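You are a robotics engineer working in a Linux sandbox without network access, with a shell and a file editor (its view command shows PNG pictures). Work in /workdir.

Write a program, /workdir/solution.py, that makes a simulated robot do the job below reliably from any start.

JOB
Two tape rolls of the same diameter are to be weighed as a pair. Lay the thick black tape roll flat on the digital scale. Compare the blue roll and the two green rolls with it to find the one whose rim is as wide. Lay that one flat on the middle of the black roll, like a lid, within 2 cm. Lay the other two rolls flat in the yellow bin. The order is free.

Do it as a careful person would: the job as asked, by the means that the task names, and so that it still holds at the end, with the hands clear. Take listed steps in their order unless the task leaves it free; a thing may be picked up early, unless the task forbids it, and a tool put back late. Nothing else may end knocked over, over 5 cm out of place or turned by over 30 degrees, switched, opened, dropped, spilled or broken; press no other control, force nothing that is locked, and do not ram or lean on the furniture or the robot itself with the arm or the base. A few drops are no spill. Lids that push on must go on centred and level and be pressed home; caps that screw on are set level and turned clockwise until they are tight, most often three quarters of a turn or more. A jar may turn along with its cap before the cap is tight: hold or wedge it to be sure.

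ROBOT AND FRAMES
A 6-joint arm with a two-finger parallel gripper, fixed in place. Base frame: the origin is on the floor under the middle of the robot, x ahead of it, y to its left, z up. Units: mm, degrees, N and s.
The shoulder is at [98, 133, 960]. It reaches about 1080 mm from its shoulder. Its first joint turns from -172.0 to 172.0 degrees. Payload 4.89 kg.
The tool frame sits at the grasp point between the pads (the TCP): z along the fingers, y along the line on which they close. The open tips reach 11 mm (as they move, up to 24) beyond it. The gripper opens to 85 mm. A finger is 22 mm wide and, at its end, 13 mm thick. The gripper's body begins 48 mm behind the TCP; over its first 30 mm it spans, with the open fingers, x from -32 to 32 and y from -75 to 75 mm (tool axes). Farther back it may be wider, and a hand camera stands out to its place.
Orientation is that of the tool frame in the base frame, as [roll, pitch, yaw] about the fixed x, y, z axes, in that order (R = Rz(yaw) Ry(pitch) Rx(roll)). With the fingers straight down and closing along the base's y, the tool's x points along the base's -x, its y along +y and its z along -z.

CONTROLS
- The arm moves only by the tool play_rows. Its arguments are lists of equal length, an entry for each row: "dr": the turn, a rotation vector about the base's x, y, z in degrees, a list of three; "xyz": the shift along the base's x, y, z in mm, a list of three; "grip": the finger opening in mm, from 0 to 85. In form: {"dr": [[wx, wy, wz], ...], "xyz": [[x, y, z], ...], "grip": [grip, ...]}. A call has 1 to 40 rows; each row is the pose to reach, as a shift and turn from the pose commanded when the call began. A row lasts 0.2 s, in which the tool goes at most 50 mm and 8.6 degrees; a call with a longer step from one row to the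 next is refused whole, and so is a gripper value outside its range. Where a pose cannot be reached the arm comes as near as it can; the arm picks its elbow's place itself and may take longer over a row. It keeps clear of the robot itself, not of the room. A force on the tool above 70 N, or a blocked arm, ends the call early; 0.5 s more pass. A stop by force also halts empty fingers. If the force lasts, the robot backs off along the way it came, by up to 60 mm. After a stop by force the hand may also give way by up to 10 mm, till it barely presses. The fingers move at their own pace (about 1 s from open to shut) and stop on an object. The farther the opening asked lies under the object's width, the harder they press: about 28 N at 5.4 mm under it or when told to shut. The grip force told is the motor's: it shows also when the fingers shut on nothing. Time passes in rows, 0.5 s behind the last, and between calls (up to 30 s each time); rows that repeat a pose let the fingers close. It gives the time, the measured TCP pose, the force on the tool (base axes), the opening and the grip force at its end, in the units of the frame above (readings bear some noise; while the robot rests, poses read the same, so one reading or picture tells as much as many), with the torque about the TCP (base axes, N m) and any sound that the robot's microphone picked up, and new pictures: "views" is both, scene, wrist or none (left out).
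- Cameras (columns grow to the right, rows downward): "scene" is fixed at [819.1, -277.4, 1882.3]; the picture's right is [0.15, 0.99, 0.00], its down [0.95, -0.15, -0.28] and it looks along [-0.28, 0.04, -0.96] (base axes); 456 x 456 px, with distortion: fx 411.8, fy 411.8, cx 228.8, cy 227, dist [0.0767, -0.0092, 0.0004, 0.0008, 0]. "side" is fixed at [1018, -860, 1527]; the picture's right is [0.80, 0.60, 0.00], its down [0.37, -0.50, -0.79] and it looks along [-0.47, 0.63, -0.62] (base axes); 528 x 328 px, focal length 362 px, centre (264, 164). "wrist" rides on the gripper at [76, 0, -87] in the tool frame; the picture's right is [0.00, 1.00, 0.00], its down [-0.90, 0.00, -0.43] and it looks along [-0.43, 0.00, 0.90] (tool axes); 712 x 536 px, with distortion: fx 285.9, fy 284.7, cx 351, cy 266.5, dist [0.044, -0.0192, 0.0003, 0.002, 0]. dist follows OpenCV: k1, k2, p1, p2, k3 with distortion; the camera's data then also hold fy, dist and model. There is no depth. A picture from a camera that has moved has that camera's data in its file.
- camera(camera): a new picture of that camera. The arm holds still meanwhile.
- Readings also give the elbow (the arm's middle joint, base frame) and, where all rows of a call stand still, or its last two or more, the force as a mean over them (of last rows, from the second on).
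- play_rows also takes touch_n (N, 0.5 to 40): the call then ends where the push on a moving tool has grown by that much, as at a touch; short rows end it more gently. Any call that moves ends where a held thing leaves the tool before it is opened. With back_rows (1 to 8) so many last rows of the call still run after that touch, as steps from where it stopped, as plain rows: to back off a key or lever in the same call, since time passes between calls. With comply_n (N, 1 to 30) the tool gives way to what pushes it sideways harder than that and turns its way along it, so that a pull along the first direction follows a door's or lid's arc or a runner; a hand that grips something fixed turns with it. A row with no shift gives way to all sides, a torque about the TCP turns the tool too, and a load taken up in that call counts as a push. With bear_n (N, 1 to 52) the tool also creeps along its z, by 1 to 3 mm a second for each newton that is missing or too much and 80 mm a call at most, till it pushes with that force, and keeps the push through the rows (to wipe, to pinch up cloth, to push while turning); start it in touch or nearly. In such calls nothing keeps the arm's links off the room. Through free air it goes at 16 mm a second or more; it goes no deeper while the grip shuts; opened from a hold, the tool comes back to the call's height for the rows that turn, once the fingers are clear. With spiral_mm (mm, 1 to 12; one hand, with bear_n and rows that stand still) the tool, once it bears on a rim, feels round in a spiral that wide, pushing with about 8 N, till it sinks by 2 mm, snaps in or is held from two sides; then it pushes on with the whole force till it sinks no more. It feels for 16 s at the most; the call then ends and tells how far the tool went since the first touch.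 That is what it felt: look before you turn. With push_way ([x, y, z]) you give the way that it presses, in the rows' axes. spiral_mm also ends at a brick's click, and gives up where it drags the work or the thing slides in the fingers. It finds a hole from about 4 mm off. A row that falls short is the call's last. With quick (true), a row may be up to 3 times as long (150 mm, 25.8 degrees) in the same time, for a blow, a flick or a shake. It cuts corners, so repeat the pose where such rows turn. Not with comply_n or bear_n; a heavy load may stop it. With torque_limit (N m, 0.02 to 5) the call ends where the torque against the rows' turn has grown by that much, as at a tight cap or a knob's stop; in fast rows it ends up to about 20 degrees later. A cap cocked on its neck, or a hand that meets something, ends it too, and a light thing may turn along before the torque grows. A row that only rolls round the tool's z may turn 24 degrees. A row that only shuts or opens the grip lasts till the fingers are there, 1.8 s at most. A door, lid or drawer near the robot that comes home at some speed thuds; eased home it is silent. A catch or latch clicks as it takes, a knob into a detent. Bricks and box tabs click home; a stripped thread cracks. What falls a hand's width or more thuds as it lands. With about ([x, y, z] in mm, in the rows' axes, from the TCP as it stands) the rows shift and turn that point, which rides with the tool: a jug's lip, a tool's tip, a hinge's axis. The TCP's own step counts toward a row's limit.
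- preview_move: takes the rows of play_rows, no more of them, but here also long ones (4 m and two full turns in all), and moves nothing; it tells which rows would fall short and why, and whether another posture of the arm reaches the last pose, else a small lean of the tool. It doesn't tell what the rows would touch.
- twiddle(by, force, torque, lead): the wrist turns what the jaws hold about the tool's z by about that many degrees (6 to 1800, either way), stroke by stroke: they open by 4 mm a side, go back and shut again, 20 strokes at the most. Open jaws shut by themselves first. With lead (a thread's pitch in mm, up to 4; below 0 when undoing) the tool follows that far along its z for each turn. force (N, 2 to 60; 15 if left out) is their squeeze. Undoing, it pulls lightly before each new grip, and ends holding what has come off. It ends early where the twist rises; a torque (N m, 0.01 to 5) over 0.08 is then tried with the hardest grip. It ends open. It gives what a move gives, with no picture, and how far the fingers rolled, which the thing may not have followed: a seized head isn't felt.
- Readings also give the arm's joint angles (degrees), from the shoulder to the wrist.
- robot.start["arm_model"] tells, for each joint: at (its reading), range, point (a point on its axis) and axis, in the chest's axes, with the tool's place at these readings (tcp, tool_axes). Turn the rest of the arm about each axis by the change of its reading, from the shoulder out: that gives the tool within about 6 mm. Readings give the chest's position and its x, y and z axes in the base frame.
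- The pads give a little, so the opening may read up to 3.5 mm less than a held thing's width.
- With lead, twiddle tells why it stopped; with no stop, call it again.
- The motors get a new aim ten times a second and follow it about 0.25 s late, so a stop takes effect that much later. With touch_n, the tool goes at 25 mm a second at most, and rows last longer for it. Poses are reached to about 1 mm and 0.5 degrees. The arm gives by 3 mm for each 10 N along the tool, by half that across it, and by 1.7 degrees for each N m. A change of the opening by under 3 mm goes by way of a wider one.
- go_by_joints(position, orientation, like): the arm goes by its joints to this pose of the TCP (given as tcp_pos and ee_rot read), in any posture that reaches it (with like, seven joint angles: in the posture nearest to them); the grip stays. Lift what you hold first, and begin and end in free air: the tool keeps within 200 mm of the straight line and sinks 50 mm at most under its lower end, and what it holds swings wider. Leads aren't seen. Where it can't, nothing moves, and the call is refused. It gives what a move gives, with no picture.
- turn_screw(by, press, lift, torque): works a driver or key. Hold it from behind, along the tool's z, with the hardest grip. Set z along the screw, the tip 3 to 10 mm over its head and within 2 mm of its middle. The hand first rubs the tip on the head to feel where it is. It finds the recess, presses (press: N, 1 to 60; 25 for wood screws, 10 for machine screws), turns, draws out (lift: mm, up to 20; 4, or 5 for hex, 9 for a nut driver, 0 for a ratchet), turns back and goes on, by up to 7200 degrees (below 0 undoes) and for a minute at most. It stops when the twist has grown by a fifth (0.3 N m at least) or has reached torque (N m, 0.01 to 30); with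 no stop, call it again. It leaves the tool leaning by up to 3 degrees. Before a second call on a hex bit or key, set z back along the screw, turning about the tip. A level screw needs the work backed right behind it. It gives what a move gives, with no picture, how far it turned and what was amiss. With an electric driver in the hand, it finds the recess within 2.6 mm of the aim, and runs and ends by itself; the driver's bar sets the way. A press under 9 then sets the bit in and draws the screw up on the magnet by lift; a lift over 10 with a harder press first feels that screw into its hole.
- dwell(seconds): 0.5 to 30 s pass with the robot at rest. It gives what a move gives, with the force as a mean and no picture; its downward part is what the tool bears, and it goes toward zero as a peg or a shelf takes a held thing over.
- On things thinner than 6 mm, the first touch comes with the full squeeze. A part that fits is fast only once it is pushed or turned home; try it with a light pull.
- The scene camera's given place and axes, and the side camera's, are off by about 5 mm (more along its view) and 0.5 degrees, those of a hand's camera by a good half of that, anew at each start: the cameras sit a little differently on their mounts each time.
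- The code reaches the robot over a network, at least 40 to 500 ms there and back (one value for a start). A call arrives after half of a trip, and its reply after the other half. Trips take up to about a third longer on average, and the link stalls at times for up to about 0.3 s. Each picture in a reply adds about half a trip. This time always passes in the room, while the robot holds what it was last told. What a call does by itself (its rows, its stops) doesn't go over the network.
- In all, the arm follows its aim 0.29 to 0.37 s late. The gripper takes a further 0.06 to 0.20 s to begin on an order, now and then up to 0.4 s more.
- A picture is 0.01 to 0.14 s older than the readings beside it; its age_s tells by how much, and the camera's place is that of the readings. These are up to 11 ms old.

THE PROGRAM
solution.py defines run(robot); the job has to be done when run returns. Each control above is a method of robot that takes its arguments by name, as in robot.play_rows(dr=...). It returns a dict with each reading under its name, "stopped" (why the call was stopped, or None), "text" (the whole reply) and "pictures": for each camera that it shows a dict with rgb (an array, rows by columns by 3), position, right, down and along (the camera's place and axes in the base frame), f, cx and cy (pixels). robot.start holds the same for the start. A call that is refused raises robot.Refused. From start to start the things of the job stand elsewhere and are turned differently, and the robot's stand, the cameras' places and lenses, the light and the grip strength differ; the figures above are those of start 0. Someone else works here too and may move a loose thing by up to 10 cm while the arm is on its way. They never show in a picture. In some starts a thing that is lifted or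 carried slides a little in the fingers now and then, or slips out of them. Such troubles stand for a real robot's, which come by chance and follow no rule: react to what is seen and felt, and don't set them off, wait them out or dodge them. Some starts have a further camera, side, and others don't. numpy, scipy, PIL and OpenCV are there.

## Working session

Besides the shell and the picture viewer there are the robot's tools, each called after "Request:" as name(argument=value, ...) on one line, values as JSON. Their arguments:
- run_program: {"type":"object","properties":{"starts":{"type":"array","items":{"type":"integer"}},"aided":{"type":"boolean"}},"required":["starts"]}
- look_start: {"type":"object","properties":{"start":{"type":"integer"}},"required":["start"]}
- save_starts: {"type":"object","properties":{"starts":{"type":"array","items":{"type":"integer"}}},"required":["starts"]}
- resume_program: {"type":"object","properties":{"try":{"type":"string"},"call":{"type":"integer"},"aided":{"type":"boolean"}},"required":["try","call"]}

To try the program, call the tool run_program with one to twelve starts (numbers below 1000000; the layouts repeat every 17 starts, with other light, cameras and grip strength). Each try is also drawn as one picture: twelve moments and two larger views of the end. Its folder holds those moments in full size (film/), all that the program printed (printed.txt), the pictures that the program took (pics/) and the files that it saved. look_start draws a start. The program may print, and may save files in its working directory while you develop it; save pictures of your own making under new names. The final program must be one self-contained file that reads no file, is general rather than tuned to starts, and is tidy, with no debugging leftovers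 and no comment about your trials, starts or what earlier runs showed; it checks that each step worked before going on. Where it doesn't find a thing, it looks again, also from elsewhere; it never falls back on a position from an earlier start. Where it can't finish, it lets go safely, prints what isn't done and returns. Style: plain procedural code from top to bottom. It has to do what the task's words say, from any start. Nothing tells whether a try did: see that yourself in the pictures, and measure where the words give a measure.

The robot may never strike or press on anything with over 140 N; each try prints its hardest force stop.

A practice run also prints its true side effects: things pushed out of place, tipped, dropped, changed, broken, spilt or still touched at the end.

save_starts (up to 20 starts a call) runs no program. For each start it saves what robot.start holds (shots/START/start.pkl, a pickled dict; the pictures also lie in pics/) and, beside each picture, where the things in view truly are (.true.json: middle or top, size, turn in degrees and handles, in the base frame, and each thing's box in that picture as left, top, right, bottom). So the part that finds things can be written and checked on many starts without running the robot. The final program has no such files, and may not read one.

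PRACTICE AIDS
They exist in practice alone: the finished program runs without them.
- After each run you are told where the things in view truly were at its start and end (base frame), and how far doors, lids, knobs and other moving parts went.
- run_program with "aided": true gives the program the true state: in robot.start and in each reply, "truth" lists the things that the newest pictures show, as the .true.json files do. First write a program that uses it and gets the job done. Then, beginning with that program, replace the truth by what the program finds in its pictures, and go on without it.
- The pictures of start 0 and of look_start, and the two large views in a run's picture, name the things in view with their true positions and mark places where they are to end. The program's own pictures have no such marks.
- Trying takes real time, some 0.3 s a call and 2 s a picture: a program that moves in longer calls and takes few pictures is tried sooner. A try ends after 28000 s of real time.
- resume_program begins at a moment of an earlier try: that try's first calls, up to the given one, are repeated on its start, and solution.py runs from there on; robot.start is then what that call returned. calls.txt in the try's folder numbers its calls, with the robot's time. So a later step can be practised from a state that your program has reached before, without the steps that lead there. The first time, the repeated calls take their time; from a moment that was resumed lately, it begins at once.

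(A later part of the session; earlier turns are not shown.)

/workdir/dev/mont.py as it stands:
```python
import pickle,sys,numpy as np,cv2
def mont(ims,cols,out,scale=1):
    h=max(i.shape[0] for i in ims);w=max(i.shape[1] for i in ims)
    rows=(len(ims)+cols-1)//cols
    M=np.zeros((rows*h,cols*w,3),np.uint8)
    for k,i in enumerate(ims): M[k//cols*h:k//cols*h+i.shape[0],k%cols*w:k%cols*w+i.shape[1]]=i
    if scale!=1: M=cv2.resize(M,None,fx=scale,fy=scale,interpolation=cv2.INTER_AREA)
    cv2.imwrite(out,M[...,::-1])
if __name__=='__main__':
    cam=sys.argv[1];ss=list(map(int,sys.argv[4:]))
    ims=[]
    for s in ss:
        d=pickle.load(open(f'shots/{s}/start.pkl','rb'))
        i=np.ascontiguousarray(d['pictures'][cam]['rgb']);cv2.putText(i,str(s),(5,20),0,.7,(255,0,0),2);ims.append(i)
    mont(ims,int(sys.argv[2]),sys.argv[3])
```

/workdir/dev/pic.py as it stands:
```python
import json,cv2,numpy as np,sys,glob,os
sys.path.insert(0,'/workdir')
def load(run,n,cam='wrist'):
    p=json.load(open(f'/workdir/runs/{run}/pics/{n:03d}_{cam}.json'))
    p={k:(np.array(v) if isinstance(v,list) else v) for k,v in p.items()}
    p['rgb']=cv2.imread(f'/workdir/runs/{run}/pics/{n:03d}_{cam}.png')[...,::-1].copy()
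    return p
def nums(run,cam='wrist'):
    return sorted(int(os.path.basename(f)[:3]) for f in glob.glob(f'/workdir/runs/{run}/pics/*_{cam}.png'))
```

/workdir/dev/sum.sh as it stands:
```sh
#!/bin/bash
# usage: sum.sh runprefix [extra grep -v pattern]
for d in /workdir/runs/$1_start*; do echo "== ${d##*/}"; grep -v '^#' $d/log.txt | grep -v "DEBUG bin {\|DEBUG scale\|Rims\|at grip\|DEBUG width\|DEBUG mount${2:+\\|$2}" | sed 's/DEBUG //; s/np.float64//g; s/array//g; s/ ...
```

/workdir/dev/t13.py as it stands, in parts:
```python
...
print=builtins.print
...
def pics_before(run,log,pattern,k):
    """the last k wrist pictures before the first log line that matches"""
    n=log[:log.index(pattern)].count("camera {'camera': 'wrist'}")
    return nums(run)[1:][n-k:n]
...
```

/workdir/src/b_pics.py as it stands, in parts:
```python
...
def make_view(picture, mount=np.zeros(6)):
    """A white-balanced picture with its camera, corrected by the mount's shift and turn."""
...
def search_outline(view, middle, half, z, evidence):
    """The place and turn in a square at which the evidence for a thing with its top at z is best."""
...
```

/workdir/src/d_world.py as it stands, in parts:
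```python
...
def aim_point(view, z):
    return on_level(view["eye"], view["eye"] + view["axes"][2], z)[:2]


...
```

Request:
run_program(starts=[200,201,202,203,204,205,206,207,208,209,210,215])

```text
start 200: the program ran to its end; ended at 336 s after 140 calls; force stops 0; side effects: none; picture: runs/019_start200/film.png
truly, at the start (base frame, mm): duct tape middle [567.0, -194.0, 874.0], turned 69.0 degrees; digital scale pan top [451.0, -409.0, 868.0], turned -135.0 degrees; masking tape middle [764.0, -31.0, 862.0], turned -127.0 degrees; insulating tape middle [733.0, -211.0, 859.0], turned 142.0 degrees; done bin top [594.0, -623.0, 854.0], turned 40.0 degrees; insulating tape middle [868.0, -100.0, 859.0], turned 144.0 degrees; digital scale middle [439.0, -396.0, 859.0], turned -135.0 degrees; digital scale tare button middle [339.0, -374.0, 869.0], slid to -0.0 (shut 0.0, open 2.0)
truly, at the end (base frame, mm): duct tape middle [451.0, -407.0, 892.0], turned 74.0 degrees; digital scale pan top [451.0, -409.0, 868.0], turned -135.0 degrees; masking tape middle [451.0, -408.0, 928.0], turned -121.0 degrees; insulating tape middle [558.0, -622.0, 863.0], turned -15.0 degrees; done bin top [594.0, -623.0, 854.0], turned 40.0 degrees; insulating tape middle [634.0, -625.0, 863.0], turned -122.0 degrees; digital scale middle [439.0, -396.0, 859.0], turned -135.0 degrees; digital scale tare button middle [339.0, -374.0, 869.0], slid to -0.0 (shut 0.0, open 2.0)
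truly, parts that move: digital scale tare button slides from 0 (shut) to 2 (open) mm: -0 at the start, -0 to -0 on the way, -0 at the end; PRINT key slides from 0 (shut) to 3 (open) mm: -0 at the start, -0 to -0 on the way, -0 at the end; printer lid turns from 0 (shut) to 88 (open) degrees: -0 at the start, -0 to -0 on the way, -0 at the end; printer's switch turns from 0 (shut) to 90 (open) degrees: 0 at the start, 0 to 0 on the way, 0 at the end
Rims: black 114 mm, blue 110 mm, green 61 mm, green 61 mm
Setback: the blue roll does not show where it was.
Done.

start 201: the program ran to its end; ended at 296 s after 121 calls; force stops 0; side effects: none; picture: runs/019_start201/film.png
truly, at the start (base frame, mm): duct tape middle [499.0, -259.0, 874.0], turned -113.0 degrees; digital scale pan top [380.0, -409.0, 868.0], turned -135.0 degrees; masking tape middle [777.0, 26.0, 862.0], turned -37.0 degrees; insulating tape middle [601.0, -369.0, 859.0], turned 15.0 degrees; done bin top [538.0, -671.0, 854.0], turned 44.0 degrees; insulating tape middle [861.0, -264.0, 859.0], turned -89.0 degrees
truly, at the end (base frame, mm): duct tape middle [381.0, -409.0, 892.0], turned -113.0 degrees; digital scale pan top [380.0, -409.0, 868.0], turned -135.0 degrees; masking tape middle [380.0, -410.0, 928.0], turned -37.0 degrees; insulating tape middle [537.0, -710.0, 863.0], turned 70.0 degrees; done bin top [538.0, -671.0, 854.0], turned 44.0 degrees; insulating tape middle [537.0, -635.0, 863.0], turned 65.0 degrees
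truly, parts that move: printer lid turns from 0 (shut) to 88 (open) degrees: -0 at the start, -0 to -0 on the way, -0 at the end; digital scale tare button slides from 0 (shut) to 2 (open) mm: -0 at the start, -0 to -0 on the way, -0 at the end; PRINT key slides from 0 (shut) to 3 (open) mm: -0 at the start, -0 to -0 on the way, -0 at the end; printer's switch turns from 0 (shut) to 90 (open) degrees: 0 at the start, 0 to 0 on the way, 0 at the end; heater's switch turns from 0 (shut) to 90 (open) degrees: 0 at the start, 0 to 0 on the way, 0 at the end
Rims: black 114 mm, blue 111 mm, green 62 mm, green 61 mm
Done.

start 202: the program ran to its end; ended at 363 s after 124 calls; force stops 0; side effects: none; picture: runs/019_start202/film.png
truly, at the start (base frame, mm): duct tape middle [521.0, -327.0, 874.0], turned -2.0 degrees; digital scale pan top [345.0, -444.0, 868.0], turned -135.0 degrees; masking tape middle [659.0, -221.0, 862.0], turned -77.0 degrees; insulating tape middle [612.0, -484.0, 859.0], turned 146.0 degrees; done bin top [484.0, -594.0, 854.0], turned -47.0 degrees; insulating tape middle [759.0, -301.0, 859.0], turned 137.0 degrees
truly, at the end (base frame, mm): duct tape middle [345.0, -444.0, 892.0], turned 3.0 degrees; digital scale pan top [345.0, -444.0, 868.0], turned -135.0 degrees; masking tape middle [345.0, -444.0, 928.0], turned -81.0 degrees; insulating tape middle [482.0, -557.0, 863.0], turned 48.0 degrees; done bin top [484.0, -594.0, 854.0], turned -47.0 degrees; insulating tape middle [485.0, -630.0, 863.0], turned -74.0 degrees
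truly, parts that move: printer lid turns from 0 (shut) to 88 (open) degrees: -0 at the start, -0 to -0 on the way, -0 at the end; PRINT key slides from 0 (shut) to 3 (open) mm: -0 at the start, -0 to -0 on the way, -0 at the end; digital scale tare button slides from 0 (shut) to 2 (open) mm: -0 at the start, -0 to -0 on the way, -0 at the end; printer's switch turns from 0 (shut) to 90 (open) degrees: 0 at the start, 0 to 0 on the way, 0 at the end; heater's switch turns from 0 (shut) to 90 (open) degrees: 0 at the start, 0 to 0 on the way, 0 at the end
Rims: black 115 mm, blue 112 mm, green 62 mm, green 62 mm
Done.

start 203: the program ran to its end; ended at 418 s after 174 calls; force stops 0; side effects: none; picture: runs/019_start203/film.png
truly, at the start (base frame, mm): duct tape middle [631.0, -304.0, 874.0], turned 56.0 degrees; digital scale pan top [416.0, -444.0, 868.0], turned -135.0 degrees; masking tape middle [681.0, -112.0, 862.0], turned 106.0 degrees; insulating tape middle [684.0, -528.0, 859.0], turned 65.0 degrees; done bin top [573.0, -657.0, 854.0], turned 45.0 degrees; insulating tape middle [819.0, -217.0, 859.0], turned 41.0 degrees
truly, at the end (base frame, mm): duct tape middle [417.0, -443.0, 892.0], turned 55.0 degrees; digital scale pan top [416.0, -444.0, 868.0], turned -135.0 degrees; masking tape middle [417.0, -443.0, 928.0], turned 102.0 degrees; insulating tape middle [573.0, -696.0, 863.0], turned 30.0 degrees; done bin top [573.0, -657.0, 854.0], turned 45.0 degrees; insulating tape middle [572.0, -621.0, 863.0], turned -154.0 degrees
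truly, parts that move: printer lid turns from 0 (shut) to 88 (open) degrees: -0 at the start, -0 to -0 on the way, -0 at the end; PRINT key slides from 0 (shut) to 3 (open) mm: -0 at the start, -0 to -0 on the way, -0 at the end; digital scale tare button slides from 0 (shut) to 2 (open) mm: -0 at the start, -0 to -0 on the way, -0 at the end; printer's switch turns from 0 (shut) to 90 (open) degrees: 0 at the start, 0 to 0 on the way, 0 at the end
Rims: black 115 mm, blue 111 mm, green 62 mm, green 62 mm
Setback: the black roll slipped out of the fingers.
Setback: the blue roll does not show where it was.
Setback: the blue roll has slid in the fingers.
Done.

start 204: the program ran to its end; ended at 821 s after 321 calls; force stops 0; side effects: none; picture: runs/019_start204/film.png
truly, at the start (base frame, mm): duct tape middle [508.0, -224.0, 874.0], turned 27.0 degrees; digital scale pan top [416.0, -373.0, 868.0], turned -135.0 degrees; masking tape middle [680.0, 23.0, 862.0], turned -33.0 degrees; insulating tape middle [805.0, -208.0, 859.0], turned -162.0 degrees; done bin top [590.0, -527.0, 854.0], turned 45.0 degrees; insulating tape middle [865.0, -428.0, 859.0], turned -127.0 degrees; digital scale middle [403.0, -361.0, 859.0], turned -135.0 degrees; digital scale tare button middle [303.0, -339.0, 869.0], slid to -0.0 (shut 0.0, open 2.0); finished parts bin middle [590.0, -527.0, 905.0], turned 45.0 degrees; pre-inked stamp middle [757.0, -290.0, 889.0], turned -135.0 degrees
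truly, at the end (base frame, mm): duct tape middle [509.0, -224.0, 874.0], turned 26.0 degrees; digital scale pan top [416.0, -373.0, 868.0], turned -135.0 degrees; masking tape middle [680.0, 23.0, 862.0], turned -33.0 degrees; insulating tape middle [629.0, -527.0, 863.0], turned 158.0 degrees; done bin top [590.0, -527.0, 854.0], turned 45.0 degrees; insulating tape middle [554.0, -530.0, 863.0], turned 130.0 degrees; digital scale middle [403.0, -361.0, 859.0], turned -135.0 degrees; digital scale tare button middle [303.0, -339.0, 869.0], slid to -0.0 (shut 0.0, open 2.0); finished parts bin middle [590.0, -527.0, 905.0], turned 45.0 degrees; pre-inked stamp middle [757.0, -290.0, 889.0], turned -135.0 degrees
truly, parts that move: digital scale tare button slides from 0 (shut) to 2 (open) mm: -0 at the start, -0 to -0 on the way, -0 at the end; printer lid turns from 0 (shut) to 88 (open) degrees: -0 at the start, -0 to -0 on the way, -0 at the end; PRINT key slides from 0 (shut) to 3 (open) mm: -0 at the start, -0 to -0 on the way, -0 at the end; printer's switch turns from 0 (shut) to 90 (open) degrees: 0 at the start, 0 to 0 on the way, 0 at the end
Rims: black 114 mm, blue 111 mm, green 61 mm, green 61 mm
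Setback: there is no room for the hand over the scale.
Setback: there is no room for the hand over the scale.
Setback: there is no room for the hand over the scale.
Setback: there is no room for the hand over the scale.
Setback: there is no room for the hand over the scale.
Setback: there is no room for the hand over the scale.
Setback: there is no room for the hand over the scale.
Setback: there is no room for the hand over the scale.
Setback: there is no room for the hand over the scale.
Setback: there is no room for the hand over the scale.
Setback: there is no room for the hand over the scale.
Setback: there is no room for the hand over the scale.
Setback: the green roll slipped out of the fingers.
Not done: the black roll does not lie flat on the scale; the blue roll does not lie flat on the black roll.

start 205: the program ran to its end; ended at 441 s after 168 calls; force stops 0; side effects: none; picture: runs/019_start205/film.png
truly, at the start (base frame, mm): duct tape middle [625.0, -205.0, 874.0], turned -134.0 degrees; digital scale pan top [345.0, -444.0, 868.0], turned -135.0 degrees; masking tape middle [732.0, -50.0, 862.0], turned -55.0 degrees; insulating tape middle [743.0, -290.0, 859.0], turned 82.0 degrees; done bin top [482.0, -655.0, 854.0], turned -153.0 degrees; insulating tape middle [821.0, -528.0, 859.0], turned -101.0 degrees; digital scale tare button middle [233.0, -409.0, 869.0], slid to -0.0 (shut 0.0, open 2.0); digital scale middle [333.0, -431.0, 859.0], turned -135.0 degrees
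truly, at the end (base frame, mm): duct tape middle [344.0, -445.0, 892.0], turned -139.0 degrees; digital scale pan top [345.0, -444.0, 868.0], turned -135.0 degrees; masking tape middle [343.0, -446.0, 928.0], turned -76.0 degrees; insulating tape middle [516.0, -665.0, 863.0], turned 150.0 degrees; done bin top [482.0, -655.0, 854.0], turned -153.0 degrees; insulating tape middle [445.0, -645.0, 863.0], turned 104.0 degrees; digital scale tare button middle [233.0, -409.0, 869.0], slid to -0.0 (shut 0.0, open 2.0); digital scale middle [333.0, -431.0, 859.0], turned -135.0 degrees
truly, parts that move: digital scale tare button slides from 0 (shut) to 2 (open) mm: -0 at the start, -0 to -0 on the way, -0 at the end; heater's switch turns from 0 (shut) to 90 (open) degrees: 0 at the start, 0 to 0 on the way, 0 at the end; PRINT key slides from 0 (shut) to 3 (open) mm: -0 at the start, -0 to -0 on the way, -0 at the end; printer's switch turns from 0 (shut) to 90 (open) degrees: 0 at the start, 0 to 0 on the way, 0 at the end; printer lid turns from 0 (shut) to 88 (open) degrees: -0 at the start, -0 to -0 on the way, -0 at the end
Rims: black 114 mm, blue 111 mm, green 61 mm, green 61 mm
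Setback: the place for the blue roll is not as expected.
Setback: the green roll slipped out of the fingers.
Done.

start 206: the program ran to its end; ended at 314 s after 122 calls; force stops 0; side effects: none; picture: runs/019_start206/film.png
truly, at the start (base frame, mm): duct tape middle [481.0, -305.0, 874.0], turned 62.0 degrees; digital scale pan top [310.0, -409.0, 868.0], turned -135.0 degrees; masking tape middle [506.0, -73.0, 862.0], turned 153.0 degrees; insulating tape middle [587.0, -507.0, 859.0], turned 129.0 degrees; done bin top [467.0, -622.0, 854.0], turned 45.0 degrees; insulating tape middle [695.0, -170.0, 859.0], turned 33.0 degrees; digital scale tare button middle [197.0, -374.0, 869.0], slid to -0.0 (shut 0.0, open 2.0); digital scale middle [297.0, -396.0, 859.0], turned -135.0 degrees
truly, at the end (base frame, mm): duct tape middle [310.0, -409.0, 892.0], turned 62.0 degrees; digital scale pan top [310.0, -409.0, 868.0], turned -135.0 degrees; masking tape middle [310.0, -410.0, 928.0], turned 154.0 degrees; insulating tape middle [501.0, -620.0, 863.0], turned -35.0 degrees; done bin top [467.0, -622.0, 854.0], turned 45.0 degrees; insulating tape middle [426.0, -622.0, 863.0], turned -163.0 degrees; digital scale tare button middle [197.0, -374.0, 869.0], slid to -0.0 (shut 0.0, open 2.0); digital scale middle [297.0, -396.0, 859.0], turned -135.0 degrees
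truly, parts that move: digital scale tare button slides from 0 (shut) to 2 (open) mm: -0 at the start, -0 to -0 on the way, -0 at the end; printer lid turns from 0 (shut) to 88 (open) degrees: -0 at the start, -0 to -0 on the way, -0 at the end; PRINT key slides from 0 (shut) to 3 (open) mm: -0 at the start, -0 to -0 on the way, -0 at the end; printer's switch turns from 0 (shut) to 90 (open) degrees: 0 at the start, 0 to 0 on the way, 0 at the end; heater's switch turns from 0 (shut) to 90 (open) degrees: 0 at the start, 0 to 0 on the way, 0 at the end
Rims: black 114 mm, blue 111 mm, green 62 mm, green 62 mm
Done.

start 207: the program ran to its end; ended at 353 s after 142 calls; force stops 0; side effects: none; picture: runs/019_start207/film.png
truly, at the start (base frame, mm): duct tape middle [461.0, -294.0, 874.0], turned -167.0 degrees; digital scale pan top [381.0, -479.0, 868.0], turned -135.0 degrees; masking tape middle [745.0, -119.0, 862.0], turned -103.0 degrees; insulating tape middle [655.0, -560.0, 859.0], turned 175.0 degrees; done bin top [565.0, -688.0, 854.0], turned -131.0 degrees; insulating tape middle [745.0, -292.0, 859.0], turned 41.0 degrees; digital scale middle [368.0, -467.0, 859.0], turned -135.0 degrees; digital scale tare button middle [268.0, -445.0, 869.0], slid to -0.0 (shut 0.0, open 2.0); pre-inked stamp middle [721.0, -396.0, 889.0], turned -135.0 degrees; finished parts bin middle [565.0, -688.0, 905.0], turned -131.0 degrees; date stamp middle [760.0, -491.0, 891.0], turned -135.0 degrees
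truly, at the end (base frame, mm): duct tape middle [382.0, -479.0, 892.0], turned -165.0 degrees; digital scale pan top [381.0, -479.0, 868.0], turned -135.0 degrees; masking tape middle [381.0, -480.0, 928.0], turned -102.0 degrees; insulating tape middle [528.0, -693.0, 863.0], turned 141.0 degrees; done bin top [565.0, -688.0, 854.0], turned -131.0 degrees; insulating tape middle [603.0, -685.0, 863.0], turned -150.0 degrees; digital scale middle [368.0, -467.0, 859.0], turned -135.0 degrees; digital scale tare button middle [268.0, -445.0, 869.0], slid to -0.0 (shut 0.0, open 2.0); pre-inked stamp middle [721.0, -396.0, 889.0], turned -135.0 degrees; finished parts bin middle [565.0, -688.0, 905.0], turned -131.0 degrees; date stamp middle [760.0, -491.0, 891.0], turned -135.0 degrees
truly, parts that move: digital scale tare button slides from 0 (shut) to 2 (open) mm: -0 at the start, -0 to -0 on the way, -0 at the end; printer lid turns from 0 (shut) to 88 (open) degrees: -0 at the start, -0 to -0 on the way, -0 at the end; PRINT key slides from 0 (shut) to 3 (open) mm: -0 at the start, -0 to -0 on the way, -0 at the end; printer's switch turns from 0 (shut) to 90 (open) degrees: 0 at the start, 0 to 0 on the way, 0 at the end; heater's switch turns from 0 (shut) to 90 (open) degrees: 0 at the start, 0 to 0 on the way, 0 at the end
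Rims: black 115 mm, blue 112 mm, green 62 mm, green 62 mm
Setback: the fingers did not get the green roll.
Done.

start 208: the program ran to its end; ended at 326 s after 135 calls; force stops 0; side effects: none; picture: runs/019_start208/film.png
truly, at the start (base frame, mm): duct tape middle [566.0, -104.0, 874.0], turned 162.0 degrees; digital scale pan top [416.0, -373.0, 868.0], turned -135.0 degrees; masking tape middle [797.0, 43.0, 862.0], turned 81.0 degrees; insulating tape middle [603.0, -400.0, 859.0], turned 147.0 degrees; done bin top [573.0, -587.0, 854.0], turned 45.0 degrees; insulating tape middle [726.0, -226.0, 859.0], turned 149.0 degrees; digital scale tare button middle [303.0, -339.0, 869.0], slid to -0.0 (shut 0.0, open 2.0); digital scale middle [403.0, -360.0, 859.0], turned -135.0 degrees
truly, at the end (base frame, mm): duct tape middle [417.0, -373.0, 892.0], turned 164.0 degrees; digital scale pan top [416.0, -373.0, 868.0], turned -135.0 degrees; masking tape middle [416.0, -374.0, 928.0], turned 81.0 degrees; insulating tape middle [610.0, -584.0, 863.0], turned -23.0 degrees; done bin top [573.0, -587.0, 854.0], turned 45.0 degrees; insulating tape middle [536.0, -592.0, 863.0], turned 79.0 degrees; digital scale tare button middle [303.0, -339.0, 869.0], slid to -0.0 (shut 0.0, open 2.0); digital scale middle [403.0, -360.0, 859.0], turned -135.0 degrees
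truly, parts that move: digital scale tare button slides from 0 (shut) to 2 (open) mm: -0 at the start, -0 to -0 on the way, -0 at the end; PRINT key slides from 0 (shut) to 3 (open) mm: -0 at the start, -0 to -0 on the way, -0 at the end; printer's switch turns from 0 (shut) to 90 (open) degrees: 0 at the start, 0 to 0 on the way, 0 at the end; printer lid turns from 0 (shut) to 88 (open) degrees: -0 at the start, -0 to -0 on the way, -0 at the end
Rims: black 114 mm, blue 111 mm, green 61 mm, green 61 mm
Done.

start 209: the program ran to its end; ended at 391 s after 142 calls; force stops 0; side effects: none; picture: runs/019_start209/film.png
truly, at the start (base frame, mm): duct tape middle [556.0, -261.0, 874.0], turned 35.0 degrees; digital scale pan top [416.0, -444.0, 868.0], turned -135.0 degrees; masking tape middle [702.0, -148.0, 862.0], turned 41.0 degrees; insulating tape middle [597.0, -417.0, 859.0], turned 52.0 degrees; done bin top [574.0, -681.0, 854.0], turned 31.0 degrees; insulating tape middle [878.0, -279.0, 859.0], turned -133.0 degrees; digital scale tare button middle [304.0, -409.0, 869.0], slid to -0.0 (shut 0.0, open 2.0); digital scale middle [403.0, -431.0, 859.0], turned -135.0 degrees
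truly, at the end (base frame, mm): duct tape middle [416.0, -444.0, 892.0], turned 35.0 degrees; digital scale pan top [416.0, -444.0, 868.0], turned -135.0 degrees; masking tape middle [414.0, -445.0, 928.0], turned 39.0 degrees; insulating tape middle [563.0, -718.0, 863.0], turned 63.0 degrees; done bin top [574.0, -681.0, 854.0], turned 31.0 degrees; insulating tape middle [581.0, -644.0, 863.0], turned -12.0 degrees; digital scale tare button middle [304.0, -409.0, 869.0], slid to -0.0 (shut 0.0, open 2.0); digital scale middle [403.0, -431.0, 859.0], turned -135.0 degrees
truly, parts that move: digital scale tare button slides from 0 (shut) to 2 (open) mm: -0 at the start, -0 to -0 on the way, -0 at the end; printer lid turns from 0 (shut) to 88 (open) degrees: -0 at the start, -0 to -0 on the way, -0 at the end; PRINT key slides from 0 (shut) to 3 (open) mm: -0 at the start, -0 to -0 on the way, -0 at the end; printer's switch turns from 0 (shut) to 90 (open) degrees: 0 at the start, 0 to 0 on the way, 0 at the end
Rims: black 114 mm, blue 111 mm, green 61 mm, green 61 mm
Setback: the blue roll has slid in the fingers.
Done.

start 210: the program ran to its end; ended at 448 s after 191 calls; force stops 0; side effects: none; picture: runs/019_start210/film.png
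truly, at the start (base frame, mm): duct tape middle [519.0, -287.0, 874.0], turned 86.0 degrees; digital scale pan top [416.0, -444.0, 868.0], turned -135.0 degrees; masking tape middle [770.0, -3.0, 862.0], turned 80.0 degrees; insulating tape middle [641.0, -410.0, 859.0], turned -127.0 degrees; done bin top [565.0, -577.0, 854.0], turned -41.0 degrees; insulating tape middle [731.0, -221.0, 859.0], turned 107.0 degrees; digital scale middle [403.0, -431.0, 859.0], turned -135.0 degrees; digital scale tare button middle [304.0, -409.0, 869.0], slid to -0.0 (shut 0.0, open 2.0); pre-inked stamp middle [757.0, -360.0, 889.0], turned -135.0 degrees; finished parts bin middle [565.0, -577.0, 905.0], turned -41.0 degrees
truly, at the end (base frame, mm): duct tape middle [416.0, -444.0, 892.0], turned 94.0 degrees; digital scale pan top [416.0, -444.0, 868.0], turned -135.0 degrees; masking tape middle [415.0, -445.0, 928.0], turned 80.0 degrees; insulating tape middle [562.0, -539.0, 863.0], turned 102.0 degrees; done bin top [565.0, -577.0, 854.0], turned -41.0 degrees; insulating tape middle [570.0, -614.0, 863.0], turned 29.0 degrees; digital scale middle [403.0, -431.0, 859.0], turned -135.0 degrees; digital scale tare button middle [304.0, -409.0, 869.0], slid to -0.0 (shut 0.0, open 2.0); pre-inked stamp middle [757.0, -360.0, 889.0], turned -135.0 degrees; finished parts bin middle [565.0, -577.0, 905.0], turned -41.0 degrees
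truly, parts that move: digital scale tare button slides from 0 (shut) to 2 (open) mm: -0 at the start, -0 to -0 on the way, -0 at the end; printer lid turns from 0 (shut) to 88 (open) degrees: -0 at the start, -0 to -0 on the way, -0 at the end; PRINT key slides from 0 (shut) to 3 (open) mm: -0 at the start, -0 to -0 on the way, -0 at the end; printer's switch turns from 0 (shut) to 90 (open) degrees: 0 at the start, 0 to 0 on the way, 0 at the end
Rims: black 114 mm, blue 111 mm, green 62 mm, green 62 mm
Setback: the black roll has slid in the fingers.
Setback: the blue roll slipped out of the fingers.
Setback: the green roll slipped out of the fingers.
Setback: the green roll slipped out of the fingers.
Done.

start 215: the program ran to its end; ended at 323 s after 126 calls; force stops 0; side effects: none; picture: runs/019_start215/film.png
truly, at the start (base frame, mm): duct tape middle [509.0, -226.0, 874.0], turned 142.0 degrees; digital scale pan top [416.0, -444.0, 868.0], turned -135.0 degrees; masking tape middle [810.0, 11.0, 862.0], turned 1.0 degrees; insulating tape middle [869.0, -481.0, 859.0], turned -37.0 degrees; done bin top [542.0, -599.0, 854.0], turned 136.0 degrees; insulating tape middle [797.0, -275.0, 859.0], turned -142.0 degrees; digital scale tare button middle [304.0, -409.0, 869.0], slid to -0.0 (shut 0.0, open 2.0); digital scale middle [403.0, -431.0, 859.0], turned -135.0 degrees
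truly, at the end (base frame, mm): duct tape middle [416.0, -445.0, 892.0], turned 136.0 degrees; digital scale pan top [416.0, -444.0, 868.0], turned -135.0 degrees; masking tape middle [416.0, -446.0, 928.0], turned -10.0 degrees; insulating tape middle [539.0, -564.0, 863.0], turned 119.0 degrees; done bin top [542.0, -599.0, 854.0], turned 136.0 degrees; insulating tape middle [546.0, -637.0, 863.0], turned -87.0 degrees; digital scale tare button middle [304.0, -409.0, 869.0], slid to -0.0 (shut 0.0, open 2.0); digital scale middle [403.0, -431.0, 859.0], turned -135.0 degrees
truly, parts that move: digital scale tare button slides from 0 (shut) to 2 (open) mm: -0 at the start, -0 to -0 on the way, -0 at the end; PRINT key slides from 0 (shut) to 3 (open) mm: -0 at the start, -0 to -0 on the way, -0 at the end; printer's switch turns from 0 (shut) to 90 (open) degrees: 0 at the start, 0 to 0 on the way, 0 at the end; printer lid turns from 0 (shut) to 88 (open) degrees: -0 at the start, -0 to -0 on the way, -0 at the end; heater's switch turns from 0 (shut) to 90 (open) degrees: 0 at the start, 0 to 0 on the way, 0 at the end
Rims: black 115 mm, blue 112 mm, green 62 mm, green 61 mm
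Done.
```

```bash
cd /workdir && grep -v '^#' runs/019_start204/log.txt | head -24; for s in 205 207 209 210 203; do dev/sum.sh 019 | grep -A1 "start$s" | cut -c1-2600; done
```

```text
DEBUG mount [ 1.08 -0.8  -1.28 -0.01 -0.05  0.15] [5, 4, 5, 4]
Rims: black 114 mm, blue 111 mm, green 61 mm, green 61 mm
DEBUG bin {'xy': array([ 590.48705768, -527.77910999]), 'yaw': np.float64(45.46772390070336), 'top': np.float64(959.8388360011713), 'support': np.int64(150)} 849.8388360011713
DEBUG scale {'xy': array([ 873.78288819, -719.94386456]), 'yaw': np.float64(211.6578446950101), 'top': np.float64(867.8388360011713), 'support': np.int64(38)} 849.8388360011713
DEBUG located black [ 508.3 -224.9  896.8] tilt 0.0 cover 1.00
DEBUG grip black hold lean 0 side 47 yaw -10 lean 0 room 80.0
DEBUG hover [array([-0.6, -0.3, -0.4])]
DEBUG at grip [ 0.1 -0.1  0. ]
DEBUG width 20.3 20.7
DEBUG in hand [-0.9 -1.6 -0.9] tilt 0.3 cover 0.83
Setback: there is no room for the hand over the scale.
DEBUG down [ 0.  -0.5 -1. ] sag 0.3 True
DEBUG located black [ 508.7 -224.7  897. ] tilt 0.1 cover 1.00
DEBUG grip black hold lean 0 side 47 yaw -10 lean 0 room 84.3
DEBUG hover [array([-0.2, -0.4, -0.8])]
DEBUG at grip [-0.3  0.1 -0.1]
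DEBUG width 20.4 20.7
DEBUG in hand [-1.  -1.2 -0.6] tilt 0.2 cover 0.83
Setback: there is no room for the hand over the scale.
DEBUG down [ 0.5  0.  -1.1] sag 0.3 True
DEBUG located black [ 509.9 -224.7  896.7] tilt 0.1 cover 1.00
DEBUG grip black hold lean 0 side 47 yaw -10 lean 0 room 80.6
DEBUG hover [array([-0.6, -0.2, -0.6])]
DEBUG at grip [ 0.4 -0.  -1.1]
== 019_start205
located black 624.3 -205.1 897.9 tilt 0.1 cover 1.00|grip black hold lean 0 side -47 yaw -15 lean 0 room 38.8|hover -0.5, 0.1, -0.2|in hand -1.1 0.2 -0.7 tilt 0.2 cover 0.81|in hand -0.1 0.1 0.1 tilt 0.3 cover 0.81|goal -0.2, -0.2, 0.5|down -0.9 -0.7 -0.5 sag 0.1 True|confirm black 342.4, -445.8, 915.9, 2.8, 1.0|located blue 731. -50.3 874.7 tilt 0.1 cover 1.00|grip blue hold lean 0 side 46 yaw 185 lean 0 room 15.4|hover 0.6, 0.6, 0. |in hand 12.5 29.6 -59.8 tilt 14.6 cover 0.51|in hand 21.1 25.1 -62.6 tilt 13.4 cover 0.56|goal 1.6, 0.6, -0.3|down 0.6 1.1 10.4 sag 0.0 True|Setback: the place for the blue roll is not as expected.|down -0.3 0.2 10.5 sag 0.0 True|confirm black 343.2, -445.3, 915.7, 2.8, 1.0|located blue 623. -204.8 874.7 tilt 0.1 cover 1.00|grip blue hold lean 0 side 46 yaw 180 lean 0 room 15.6|hover 0.6, 0.4, -0.3|in hand -0.1 0.2 0.5 tilt 0.0 cover 0.76|in hand 0.3 0.1 0.5 tilt 0.5 cover 0.76|down 0.6 -0.1 -0.1 sag 0.4 True|confirm blue 342.9, -445.8, 940.4, 1.0, 1.0|located green 742.4 -290.4 869. tilt 0.5 cover 1.00|grip green hold lean 14 side 0 yaw 240 lean 14 room 17.5|hover 0.1, 0.5, -0.8|in hand -0.9 0.6 -0.5 tilt 0.3 cover 1.00|bin 27. -24. yaw 27 room 11.2 pair 11.2|Setback: the green roll slipped out of the fingers.|located green 574.2 -506.5 869. tilt 0.2 cover 1.00|located green 574.2 -506.4 868.9 tilt 0.4 cover 1.00|grip green hold lean 14 side 0 yaw 170 lean 14 room 17.0|hover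 0.2, 0. , -0.7|in hand 0.8 0.1 0.4 tilt 0.2 cover 1.00|bin -27. -27. yaw 207 room 10.9 pair 10.9|in hand 0.2 0.2 -0.1 tilt 0.8 cover 1.00|goal 0.2, 0.1, -0.1|bin 27. -24. yaw 27 room 11.5 pair 10.7|down 0.4 -0.3 -0.3 sag 0.3 True|confirm green 515. , -665.9, 872.2, 2.7, 1.0|located green 820.2 -528.2 868.8 tilt 1.3 cover 1.00|grip green hold lean 14 side 0 yaw -15 lean 14 room 17.3|hover -0.6, 0.1, -1.4|in hand 0.6 -1.1 -1.8 tilt 0.2 cover 1.00|bin -27. 27. yaw 197 room 10.3 pair 10.3|in hand -1. -1.1 -0.2 tilt 0.4 cover 1.00|goal -0. , 0.5, 0.1|bin -27. 27. yaw 187 room 12.4 pair 12.4|down 0.3 -0.4 -1.3 sag 0.3 True|confirm green 444.1, -644.7, 870.2, 0.4, 1.0|confirm blue 342.8, -445.3, 940.2, 1.9, 1.0|confirm green 515.1, -665.4, 872.3, 0.2, 1.0|confirm green 444. , -644.6, 871. , 5.4, 1.0|Done.|real 754 cpu 83|
== 019_start207
located black 461.1 -294.5 899.6 tilt 0.3 cover 1.00|grip black hold lean 0 side 47 yaw -20 lean 0 room 86.9|hover -0.8, -0.4, -0.2|in hand -1.1 -0.5 -0.2 tilt 0.2 cover 0.81|in hand 0.5 0. 0.1 tilt 0.1 cover 0.81|goal 0.4, -1.2, 0.6|down 0.1 -0.6 1.9 sag 0.3 True|confirm black 382. , -480.1, 917.4, 3.4, 1.0|located blue 744.6 -119.6 876.2 tilt 0.3 cover 1.00|grip blue hold lean 0 side 46 yaw 200 lean 0 room 17.1|hover 0.1, 0.4, 0.6|in hand -0.1 0.2 -0.8 tilt 0.4 cover 0.79|in hand 0.1 0.1 -0.2 tilt 0.5 cover 0.78|goal -0. , 0.5, -0.1|down -0.7 0.3 -0.1 sag 0.4 True|confirm blue 381. , -480.4, 942.2, 2.8, 1.0|located green 745.3 -292.6 870.1 tilt 0.2 cover 1.00|grip green hold lean 14 side 0 yaw 240 lean 14 room 18.3|hover 0.1, 0.5, 0.3|in hand -0.9 -0.9 1.3 tilt 0.2 cover 1.00|bin 24. 27. yaw 69 room 11.9 pair 11.3|in hand -0.4 -0.7 0. tilt 0.4 cover 1.00|goal -0.4, -0.2, -0.1|bin 27. -27. yaw 49 room 11.5 pair 11.3|down -0.1 -0.5 0.9 sag 0.2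 True|confirm green 602.7, -686.1, 873.6, 2.6, 1.0|located green 655.1 -560.1 870.5 tilt 0.4 cover 1.00|grip green hold lean 14 side 0 yaw 240 lean 14 room 20.6|hover 0. , 0.8, -0.2|Setback: the fingers did not get the green roll.|located green 625.1 -468.8 870.7 tilt 0.2 cover 1.00|located green 625.1 -469. 870.7 tilt 0.3 cover 1.00|grip green hold lean 14 side 0 yaw 260 lean 14 room 24.1|hover -0. , 0.7, -0.5|in hand -0. 0.9 -0.7 tilt 0.5 cover 1.00|bin -27. 24. yaw 229 room 12.4 pair 12.4|in hand 0. 0.2 -0.1 tilt 1.0 cover 1.00|goal 1.1, -0.5, -0.1|bin -27. 24. yaw 229 room 12.7 pair 12.7|down 0.3 0.9 1.3 sag 0.3 True|confirm green 528.5, -693.6, 873.5, 2.4, 1.0|confirm blue 381.2, -480.3, 942.2, 0.6, 1.0|confirm green 602.7, -685.5, 873.8, 0.7, 1.0|confirm green 528.4, -693.4, 874.1, 3.4, 1.0|Done.|real 616 cpu 59|
== 019_start209
located black 556.3 -260.9 897.4 tilt 0.1 cover 1.00|grip black hold lean 0 side 47 yaw -10 lean 0 room 55.8|hover -0.8, -0.3, -0.9|in hand -0.3 0.2 -0.9 tilt 0.2 cover 0.81|in hand -0.1 0.2 -0.1 tilt 0.3 cover 0.81|goal 0.1, -0.5, -0.1|down -0.1 -0.7 -0.9 sag 0.2 True|confirm black 416.5, -444. , 914.3, 2.2, 1.0|located blue 701.9 -147.9 874.2 tilt 0.2 cover 1.00|grip blue hold lean 0 side 46 yaw 190 lean 0 room 16.0|hover 0.7, 0. , -0.9|in hand 5.1 9.1 -12.9 tilt 6.3 cover 0.54|Setback: the blue roll has slid in the fingers.|down 0.5 -0.2 -7.8 sag 6.0 False|located blue 697.6 -155.9 873.9 tilt 0.1 cover 1.00|grip blue hold lean 0 side 46 yaw 200 lean 0 room 14.1|hover 0.5, 0.3, -0.6|in hand 1.4 0.7 0.5 tilt 0.6 cover 0.76|in hand 0.2 0.2 -0.3 tilt 0.5 cover 0.76|goal 1.2, 0.6, -0.2|down -0. -0.6 0.5 sag 0.4 True|confirm blue 414.6, -444.6, 939.2, 0.5, 1.0|located green 597.6 -416.6 868.1 tilt 0.4 cover 1.00|grip green hold lean 14 side 0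 yaw 200 lean 14 room 14.2|hover 0.3, 0.2, -1.5|in hand 0.1 0.2 -1.5 tilt 0.7 cover 1.00|bin -27. -27. yaw 211 room 11.2 pair 10.8|in hand 0.4 0.2 -0.1 tilt 0.5 cover 1.00|goal -0.8, -0.5, -0.1|bin -27. -27. yaw 211 room 11.4 pair 10.7|down -0.9 0.1 -1.9 sag 0.2 True|confirm green 563.6, -717.7, 870.4, 3.3, 1.0|located green 878.1 -278.5 868.3 tilt 0.4 cover 1.00|grip green hold lean 14 side 0 yaw 290 lean 14 room 15.5|hover -0.3, 0.2, -2. |in hand 0.8 -0.6 -3.2 tilt 0.0 cover 1.00|bin 24. 27. yaw 51 room 11.2 pair 11.2|in hand 0.9 -0.3 0.6 tilt 0.2 cover 1.00|goal 0.4, 0.1, -0.1|bin 24. 27. yaw 51 room 13.6 pair 13.6|down -0.1 0.4 -1.8 sag 0.1 True|confirm green 580.6, -644. , 870.3, 3.7, 1.0|confirm blue 414.3, -444.9, 938.8, 0.9, 1.0|confirm green 563.2, -718. , 870.4, 2.3, 1.0|confirm green 581.2, -643.9, 869.4, 3.5, 1.0|Done.|real 698 cpu 67|
== 019_start210
located black 518.6 -286.8 897. tilt 0.1 cover 1.00|grip black hold lean 0 side 47 yaw -10 lean 0 room 88.2|hover -0.2, -0.1, -0.1|in hand -6.7 -6.9 -40.2 tilt 7.6 cover 0.64|Setback: the black roll has slid in the fingers.|down 0.3 -0.3 -7.3 sag 7.4 False|located black 528.1 -280.5 897. tilt 0.1 cover 1.00|grip black hold lean 0 side 47 yaw -10 lean 0 room 88.1|hover -0.2, -0.1, -0.1|in hand -0.8 -0.1 -1.6 tilt 0.7 cover 0.81|in hand -0.1 0.2 -0.1 tilt 0.3 cover 0.76|goal 0.1, 0.8, 0.0|down 0.9 0.6 -0.8 sag 0.6 True|confirm black 415.5, -444.3, 915.2, 2.1, 1.0|located blue 769.6 -3.2 874.4 tilt 0.1 cover 1.00|grip blue hold lean 0 side 46 yaw 195 lean 0 room 18.2|hover 0.2, 0.5, -0.7|Setback: the blue roll slipped out of the fingers.|located blue 769.3 -3.4 874.2 tilt 0.1 cover 1.00|grip blue hold lean 0 side -46 yaw 255 lean 0 room 17.4|hover -0.3, 0.3, -0.7|in hand -0.2 0.5 -8. tilt 0.7 cover 0.76|in hand 0.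 0.2 0.6 tilt 0.7 cover 0.76|goal 0.2, 0.6, -0.1|down -0.9 0.4 -1. sag 0.5 True|confirm blue 414. , -444.6, 940. , 2.7, 1.0|located green 640. -409.7 868.2 tilt 0.2 cover 1.00|grip green hold lean 17 side 0 yaw 250 lean 17 room 14.8|hover 0.2, -0. , -0.4|in hand -0.8 0.2 -2.1 tilt 0.1 cover 1.00|bin -27. 24. yaw -42 room 10.2 pair 10.2|in hand -0.2 0.8 -0.1 tilt 0.1 cover 1.00|goal -0. , -0.8, 0.1|bin 27. -27. yaw 118 room 11.5 pair 11.5|down 0.7 -0.1 -1.2 sag 0.2 True|confirm green 561.9, -539.2, 872.8, 5.3, 1.0|located green 730.2 -221. 868.5 tilt 0.2 cover 1.00|grip green hold lean 14 side 0 yaw 90 lean 14 room 18.5|hover 0.3, 0.2, -0.6|Setback: the green roll slipped out of the fingers.|located green 735. -218.6 868.5 tilt 0.3 cover 1.00|grip green hold lean 14 side 0 yaw 90 lean 14 room 18.6|hover 0.1, 0.2, -0.6|in hand -0.4 -1.2 -1. tilt 0.1 cover 1.00|bin -27. 24. yaw -42 room 11.6 pair 11.6|Setback: the green roll slipped out of the fingers.|located green 693.8 -319. 868. tilt 0.2 cover 1.00|located green 693.9 -318.8 868. tilt 0.4 cover 1.00|grip green hold lean 14 side 0 yaw 0 lean 14 room 15.9|hover 0. , -0.2, -0.1|in hand 0.4 -0.1 -1.3 tilt 0.1 cover 1.00|bin -27. 24. yaw -42 room 12.5 pair 12.5|in hand -0.2 0.1 -0.1 tilt 0.3 cover 1.00|goal 0.1, -0.8, 0.1|bin -27. 24. yaw -42 room 12.9 pair 12.9|down 0. 0.1 -1.2 sag 0.0 True|confirm green 569.6, -613.6, 872. , 2.9, 1.0|confirm blue 413.6, -444.6, 939.8, 2.9, 1.0|confirm green 561.4, -539.2, 873. , 4.4, 1.0|confirm green 569.6, -613.7, 872.5, 4.4, 1.0|Done.|real 814 cpu 75|
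== 019_start203
located black 631.3 -302.9 898.2 tilt 0.2 cover 1.00|grip black hold lean 0 side -47 yaw -25 lean 0 room 39.3|hover -0.2, 0.1, 0.3|in hand 0.4 0.4 -0.6 tilt 0.6 cover 0.79|Setback: the black roll slipped out of the fingers.|located black 592.4 -350.5 898.6 tilt 0.0 cover 1.00|located black 592.5 -350.5 898.4 tilt 0.0 cover 1.00|grip black hold lean 0 side 47 yaw 10 lean 0 room 46.4|hover -0.4, -0.2, 0. |in hand 0.2 0.8 0.1 tilt 0.2 cover 0.79|in hand -0.3 0.1 0.1 tilt 0.4 cover 0.79|goal 0.1, -0.1, 0.1|down 0.5 0.3 0.2 sag 0.2 True|confirm black 417. , -442.2, 916.5, 1.7, 1.0|located blue 681.5 -111.4 875.1 tilt 0.2 cover 1.00|grip blue hold lean 0 side 46 yaw 195 lean 0 room 15.1|hover -45.5, -66.4, 0.2|Setback: the blue roll does not show where it was.|located blue 636.4 -177.8 875.3 tilt 0.3 cover 1.00|grip blue hold lean 0 side 46 yaw 200 lean 0 room 15.8|hover 0. , 0. , 0.3|in hand 2.1 9.3 -18.2 tilt 6.9 cover 0.60|Setback: the blue roll has slid in the fingers.|down -0.1 0.3 -6.9 sag 6.6 False|located blue 635.5 -186.3 875.3 tilt 0.1 cover 1.00|grip blue hold lean 0 side 46 yaw 200 lean 0 room 16.2|hover -0.3, -0.1, 0.1|in hand 0.3 0.5 -0.6 tilt 0.3 cover 0.82|in hand -0.4 -0.1 -0.3 tilt 0.5 cover 0.81|goal -0.2, -0.5, -0.2|down 0.2 -0.1 -0. sag 0.3 True|confirm blue 417.4, -442.1, 941. , 1.5, 1.0|located green 684.5 -527. 869.3 tilt 0.6 cover 1.00|grip green hold lean 14 side 0 yaw 260 lean 14 room 17.8|hover 0.1, -0.1, 0. |in hand 0.1 0.2 0.3 tilt 0.4 cover 1.00|bin -27. -27. yaw 225 room 11.2 pair 10.5|in hand 0.2 0.3 -0.1 tilt 0.3 cover 1.00|goal 0.1, -0.2, 0.0|bin -27. -27. yaw 225 room 11.5 pair 10.7|down 0.5 -0.4 -0.2 sag 0.2 True|confirm green 573.2, -695.1, 873.8, 2.2, 1.0|located green 819.6 -216.5 869.3 tilt 0.4 cover 1.00|grip green hold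 lean 14 side 0 yaw 260 lean 14 room 15.9|hover -0.2, -0.3, 0.2|in hand -0. -0.2 0.2 tilt 0.6 cover 1.00|bin 24. 27. yaw 65 room 10.7 pair 10.7|in hand 0.6 0.7 -0.1 tilt 0.3 cover 1.00|goal 0. , 0.1, -0.0|bin 24. 27. yaw 65 room 12.6 pair 12.6|down 0.7 0.1 -0.6 sag 0.1 True|confirm green 572. , -620.1, 873.8, 2.3, 1.0|confirm blue 417.3, -442.1, 941.2, 2.0, 1.0|confirm green 573.1, -695.4, 873.9, 5.3, 1.0|confirm green 571.9, -619.8, 873.3, 3.6, 1.0|Done.|real 736 cpu 78|
```

```bash
cd /workdir && cat > dev/t22.py <<'EOF'
import sys;sys.path.insert(0,'/workdir/dev')
from t13 import *
ims=[]
run='019_start204'; log=open(f'/workdir/runs/{run}/log.txt').read()
sc=nums(run,'scene'); print(sc)
v=make_view(load(run,sc[1],'scene')); 
r=search_outline(v,aim_point(v,875.),600,868.,scale_evidence); print(r)
print(search_outline(v,np.array([403,-361.]),200,868.,scale_evidence))
ims.append(cv2.resize(v['picture']['rgb'],(536,536)))
ns=pics_before(run,log,'DEBUG scale',2); print(ns)
ims+=[load(run,n)['rgb'] for n in ns]
for run,pat in (('019_start205','12.5  29.6'),('019_start205','21.1  25.1'),('019_start210','-40.2')):
    log=open(f'/workdir/runs/{run}/log.txt').read()
    n=pics_before(run,log,pat,1)[0]; print(run,n); ims.append(load(run,n)['rgb'])
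mont(ims,3,'/workdir/dev/m1.png',0.85)
EOF
python3 dev/t22.py
```

```text
[0, 2]
{'xy': array([ 887.19324124, -737.20317144]), 'yaw': 212.0, 'top': 868.0, 'score': np.float32(0.7575865)}
{'xy': array([ 531.18797844, -496.60546516]), 'yaw': 228.0, 'top': 868.0, 'score': np.float32(0.72960204)}
[24, 26]
019_start205 74
019_start205 77
019_start210 42
```

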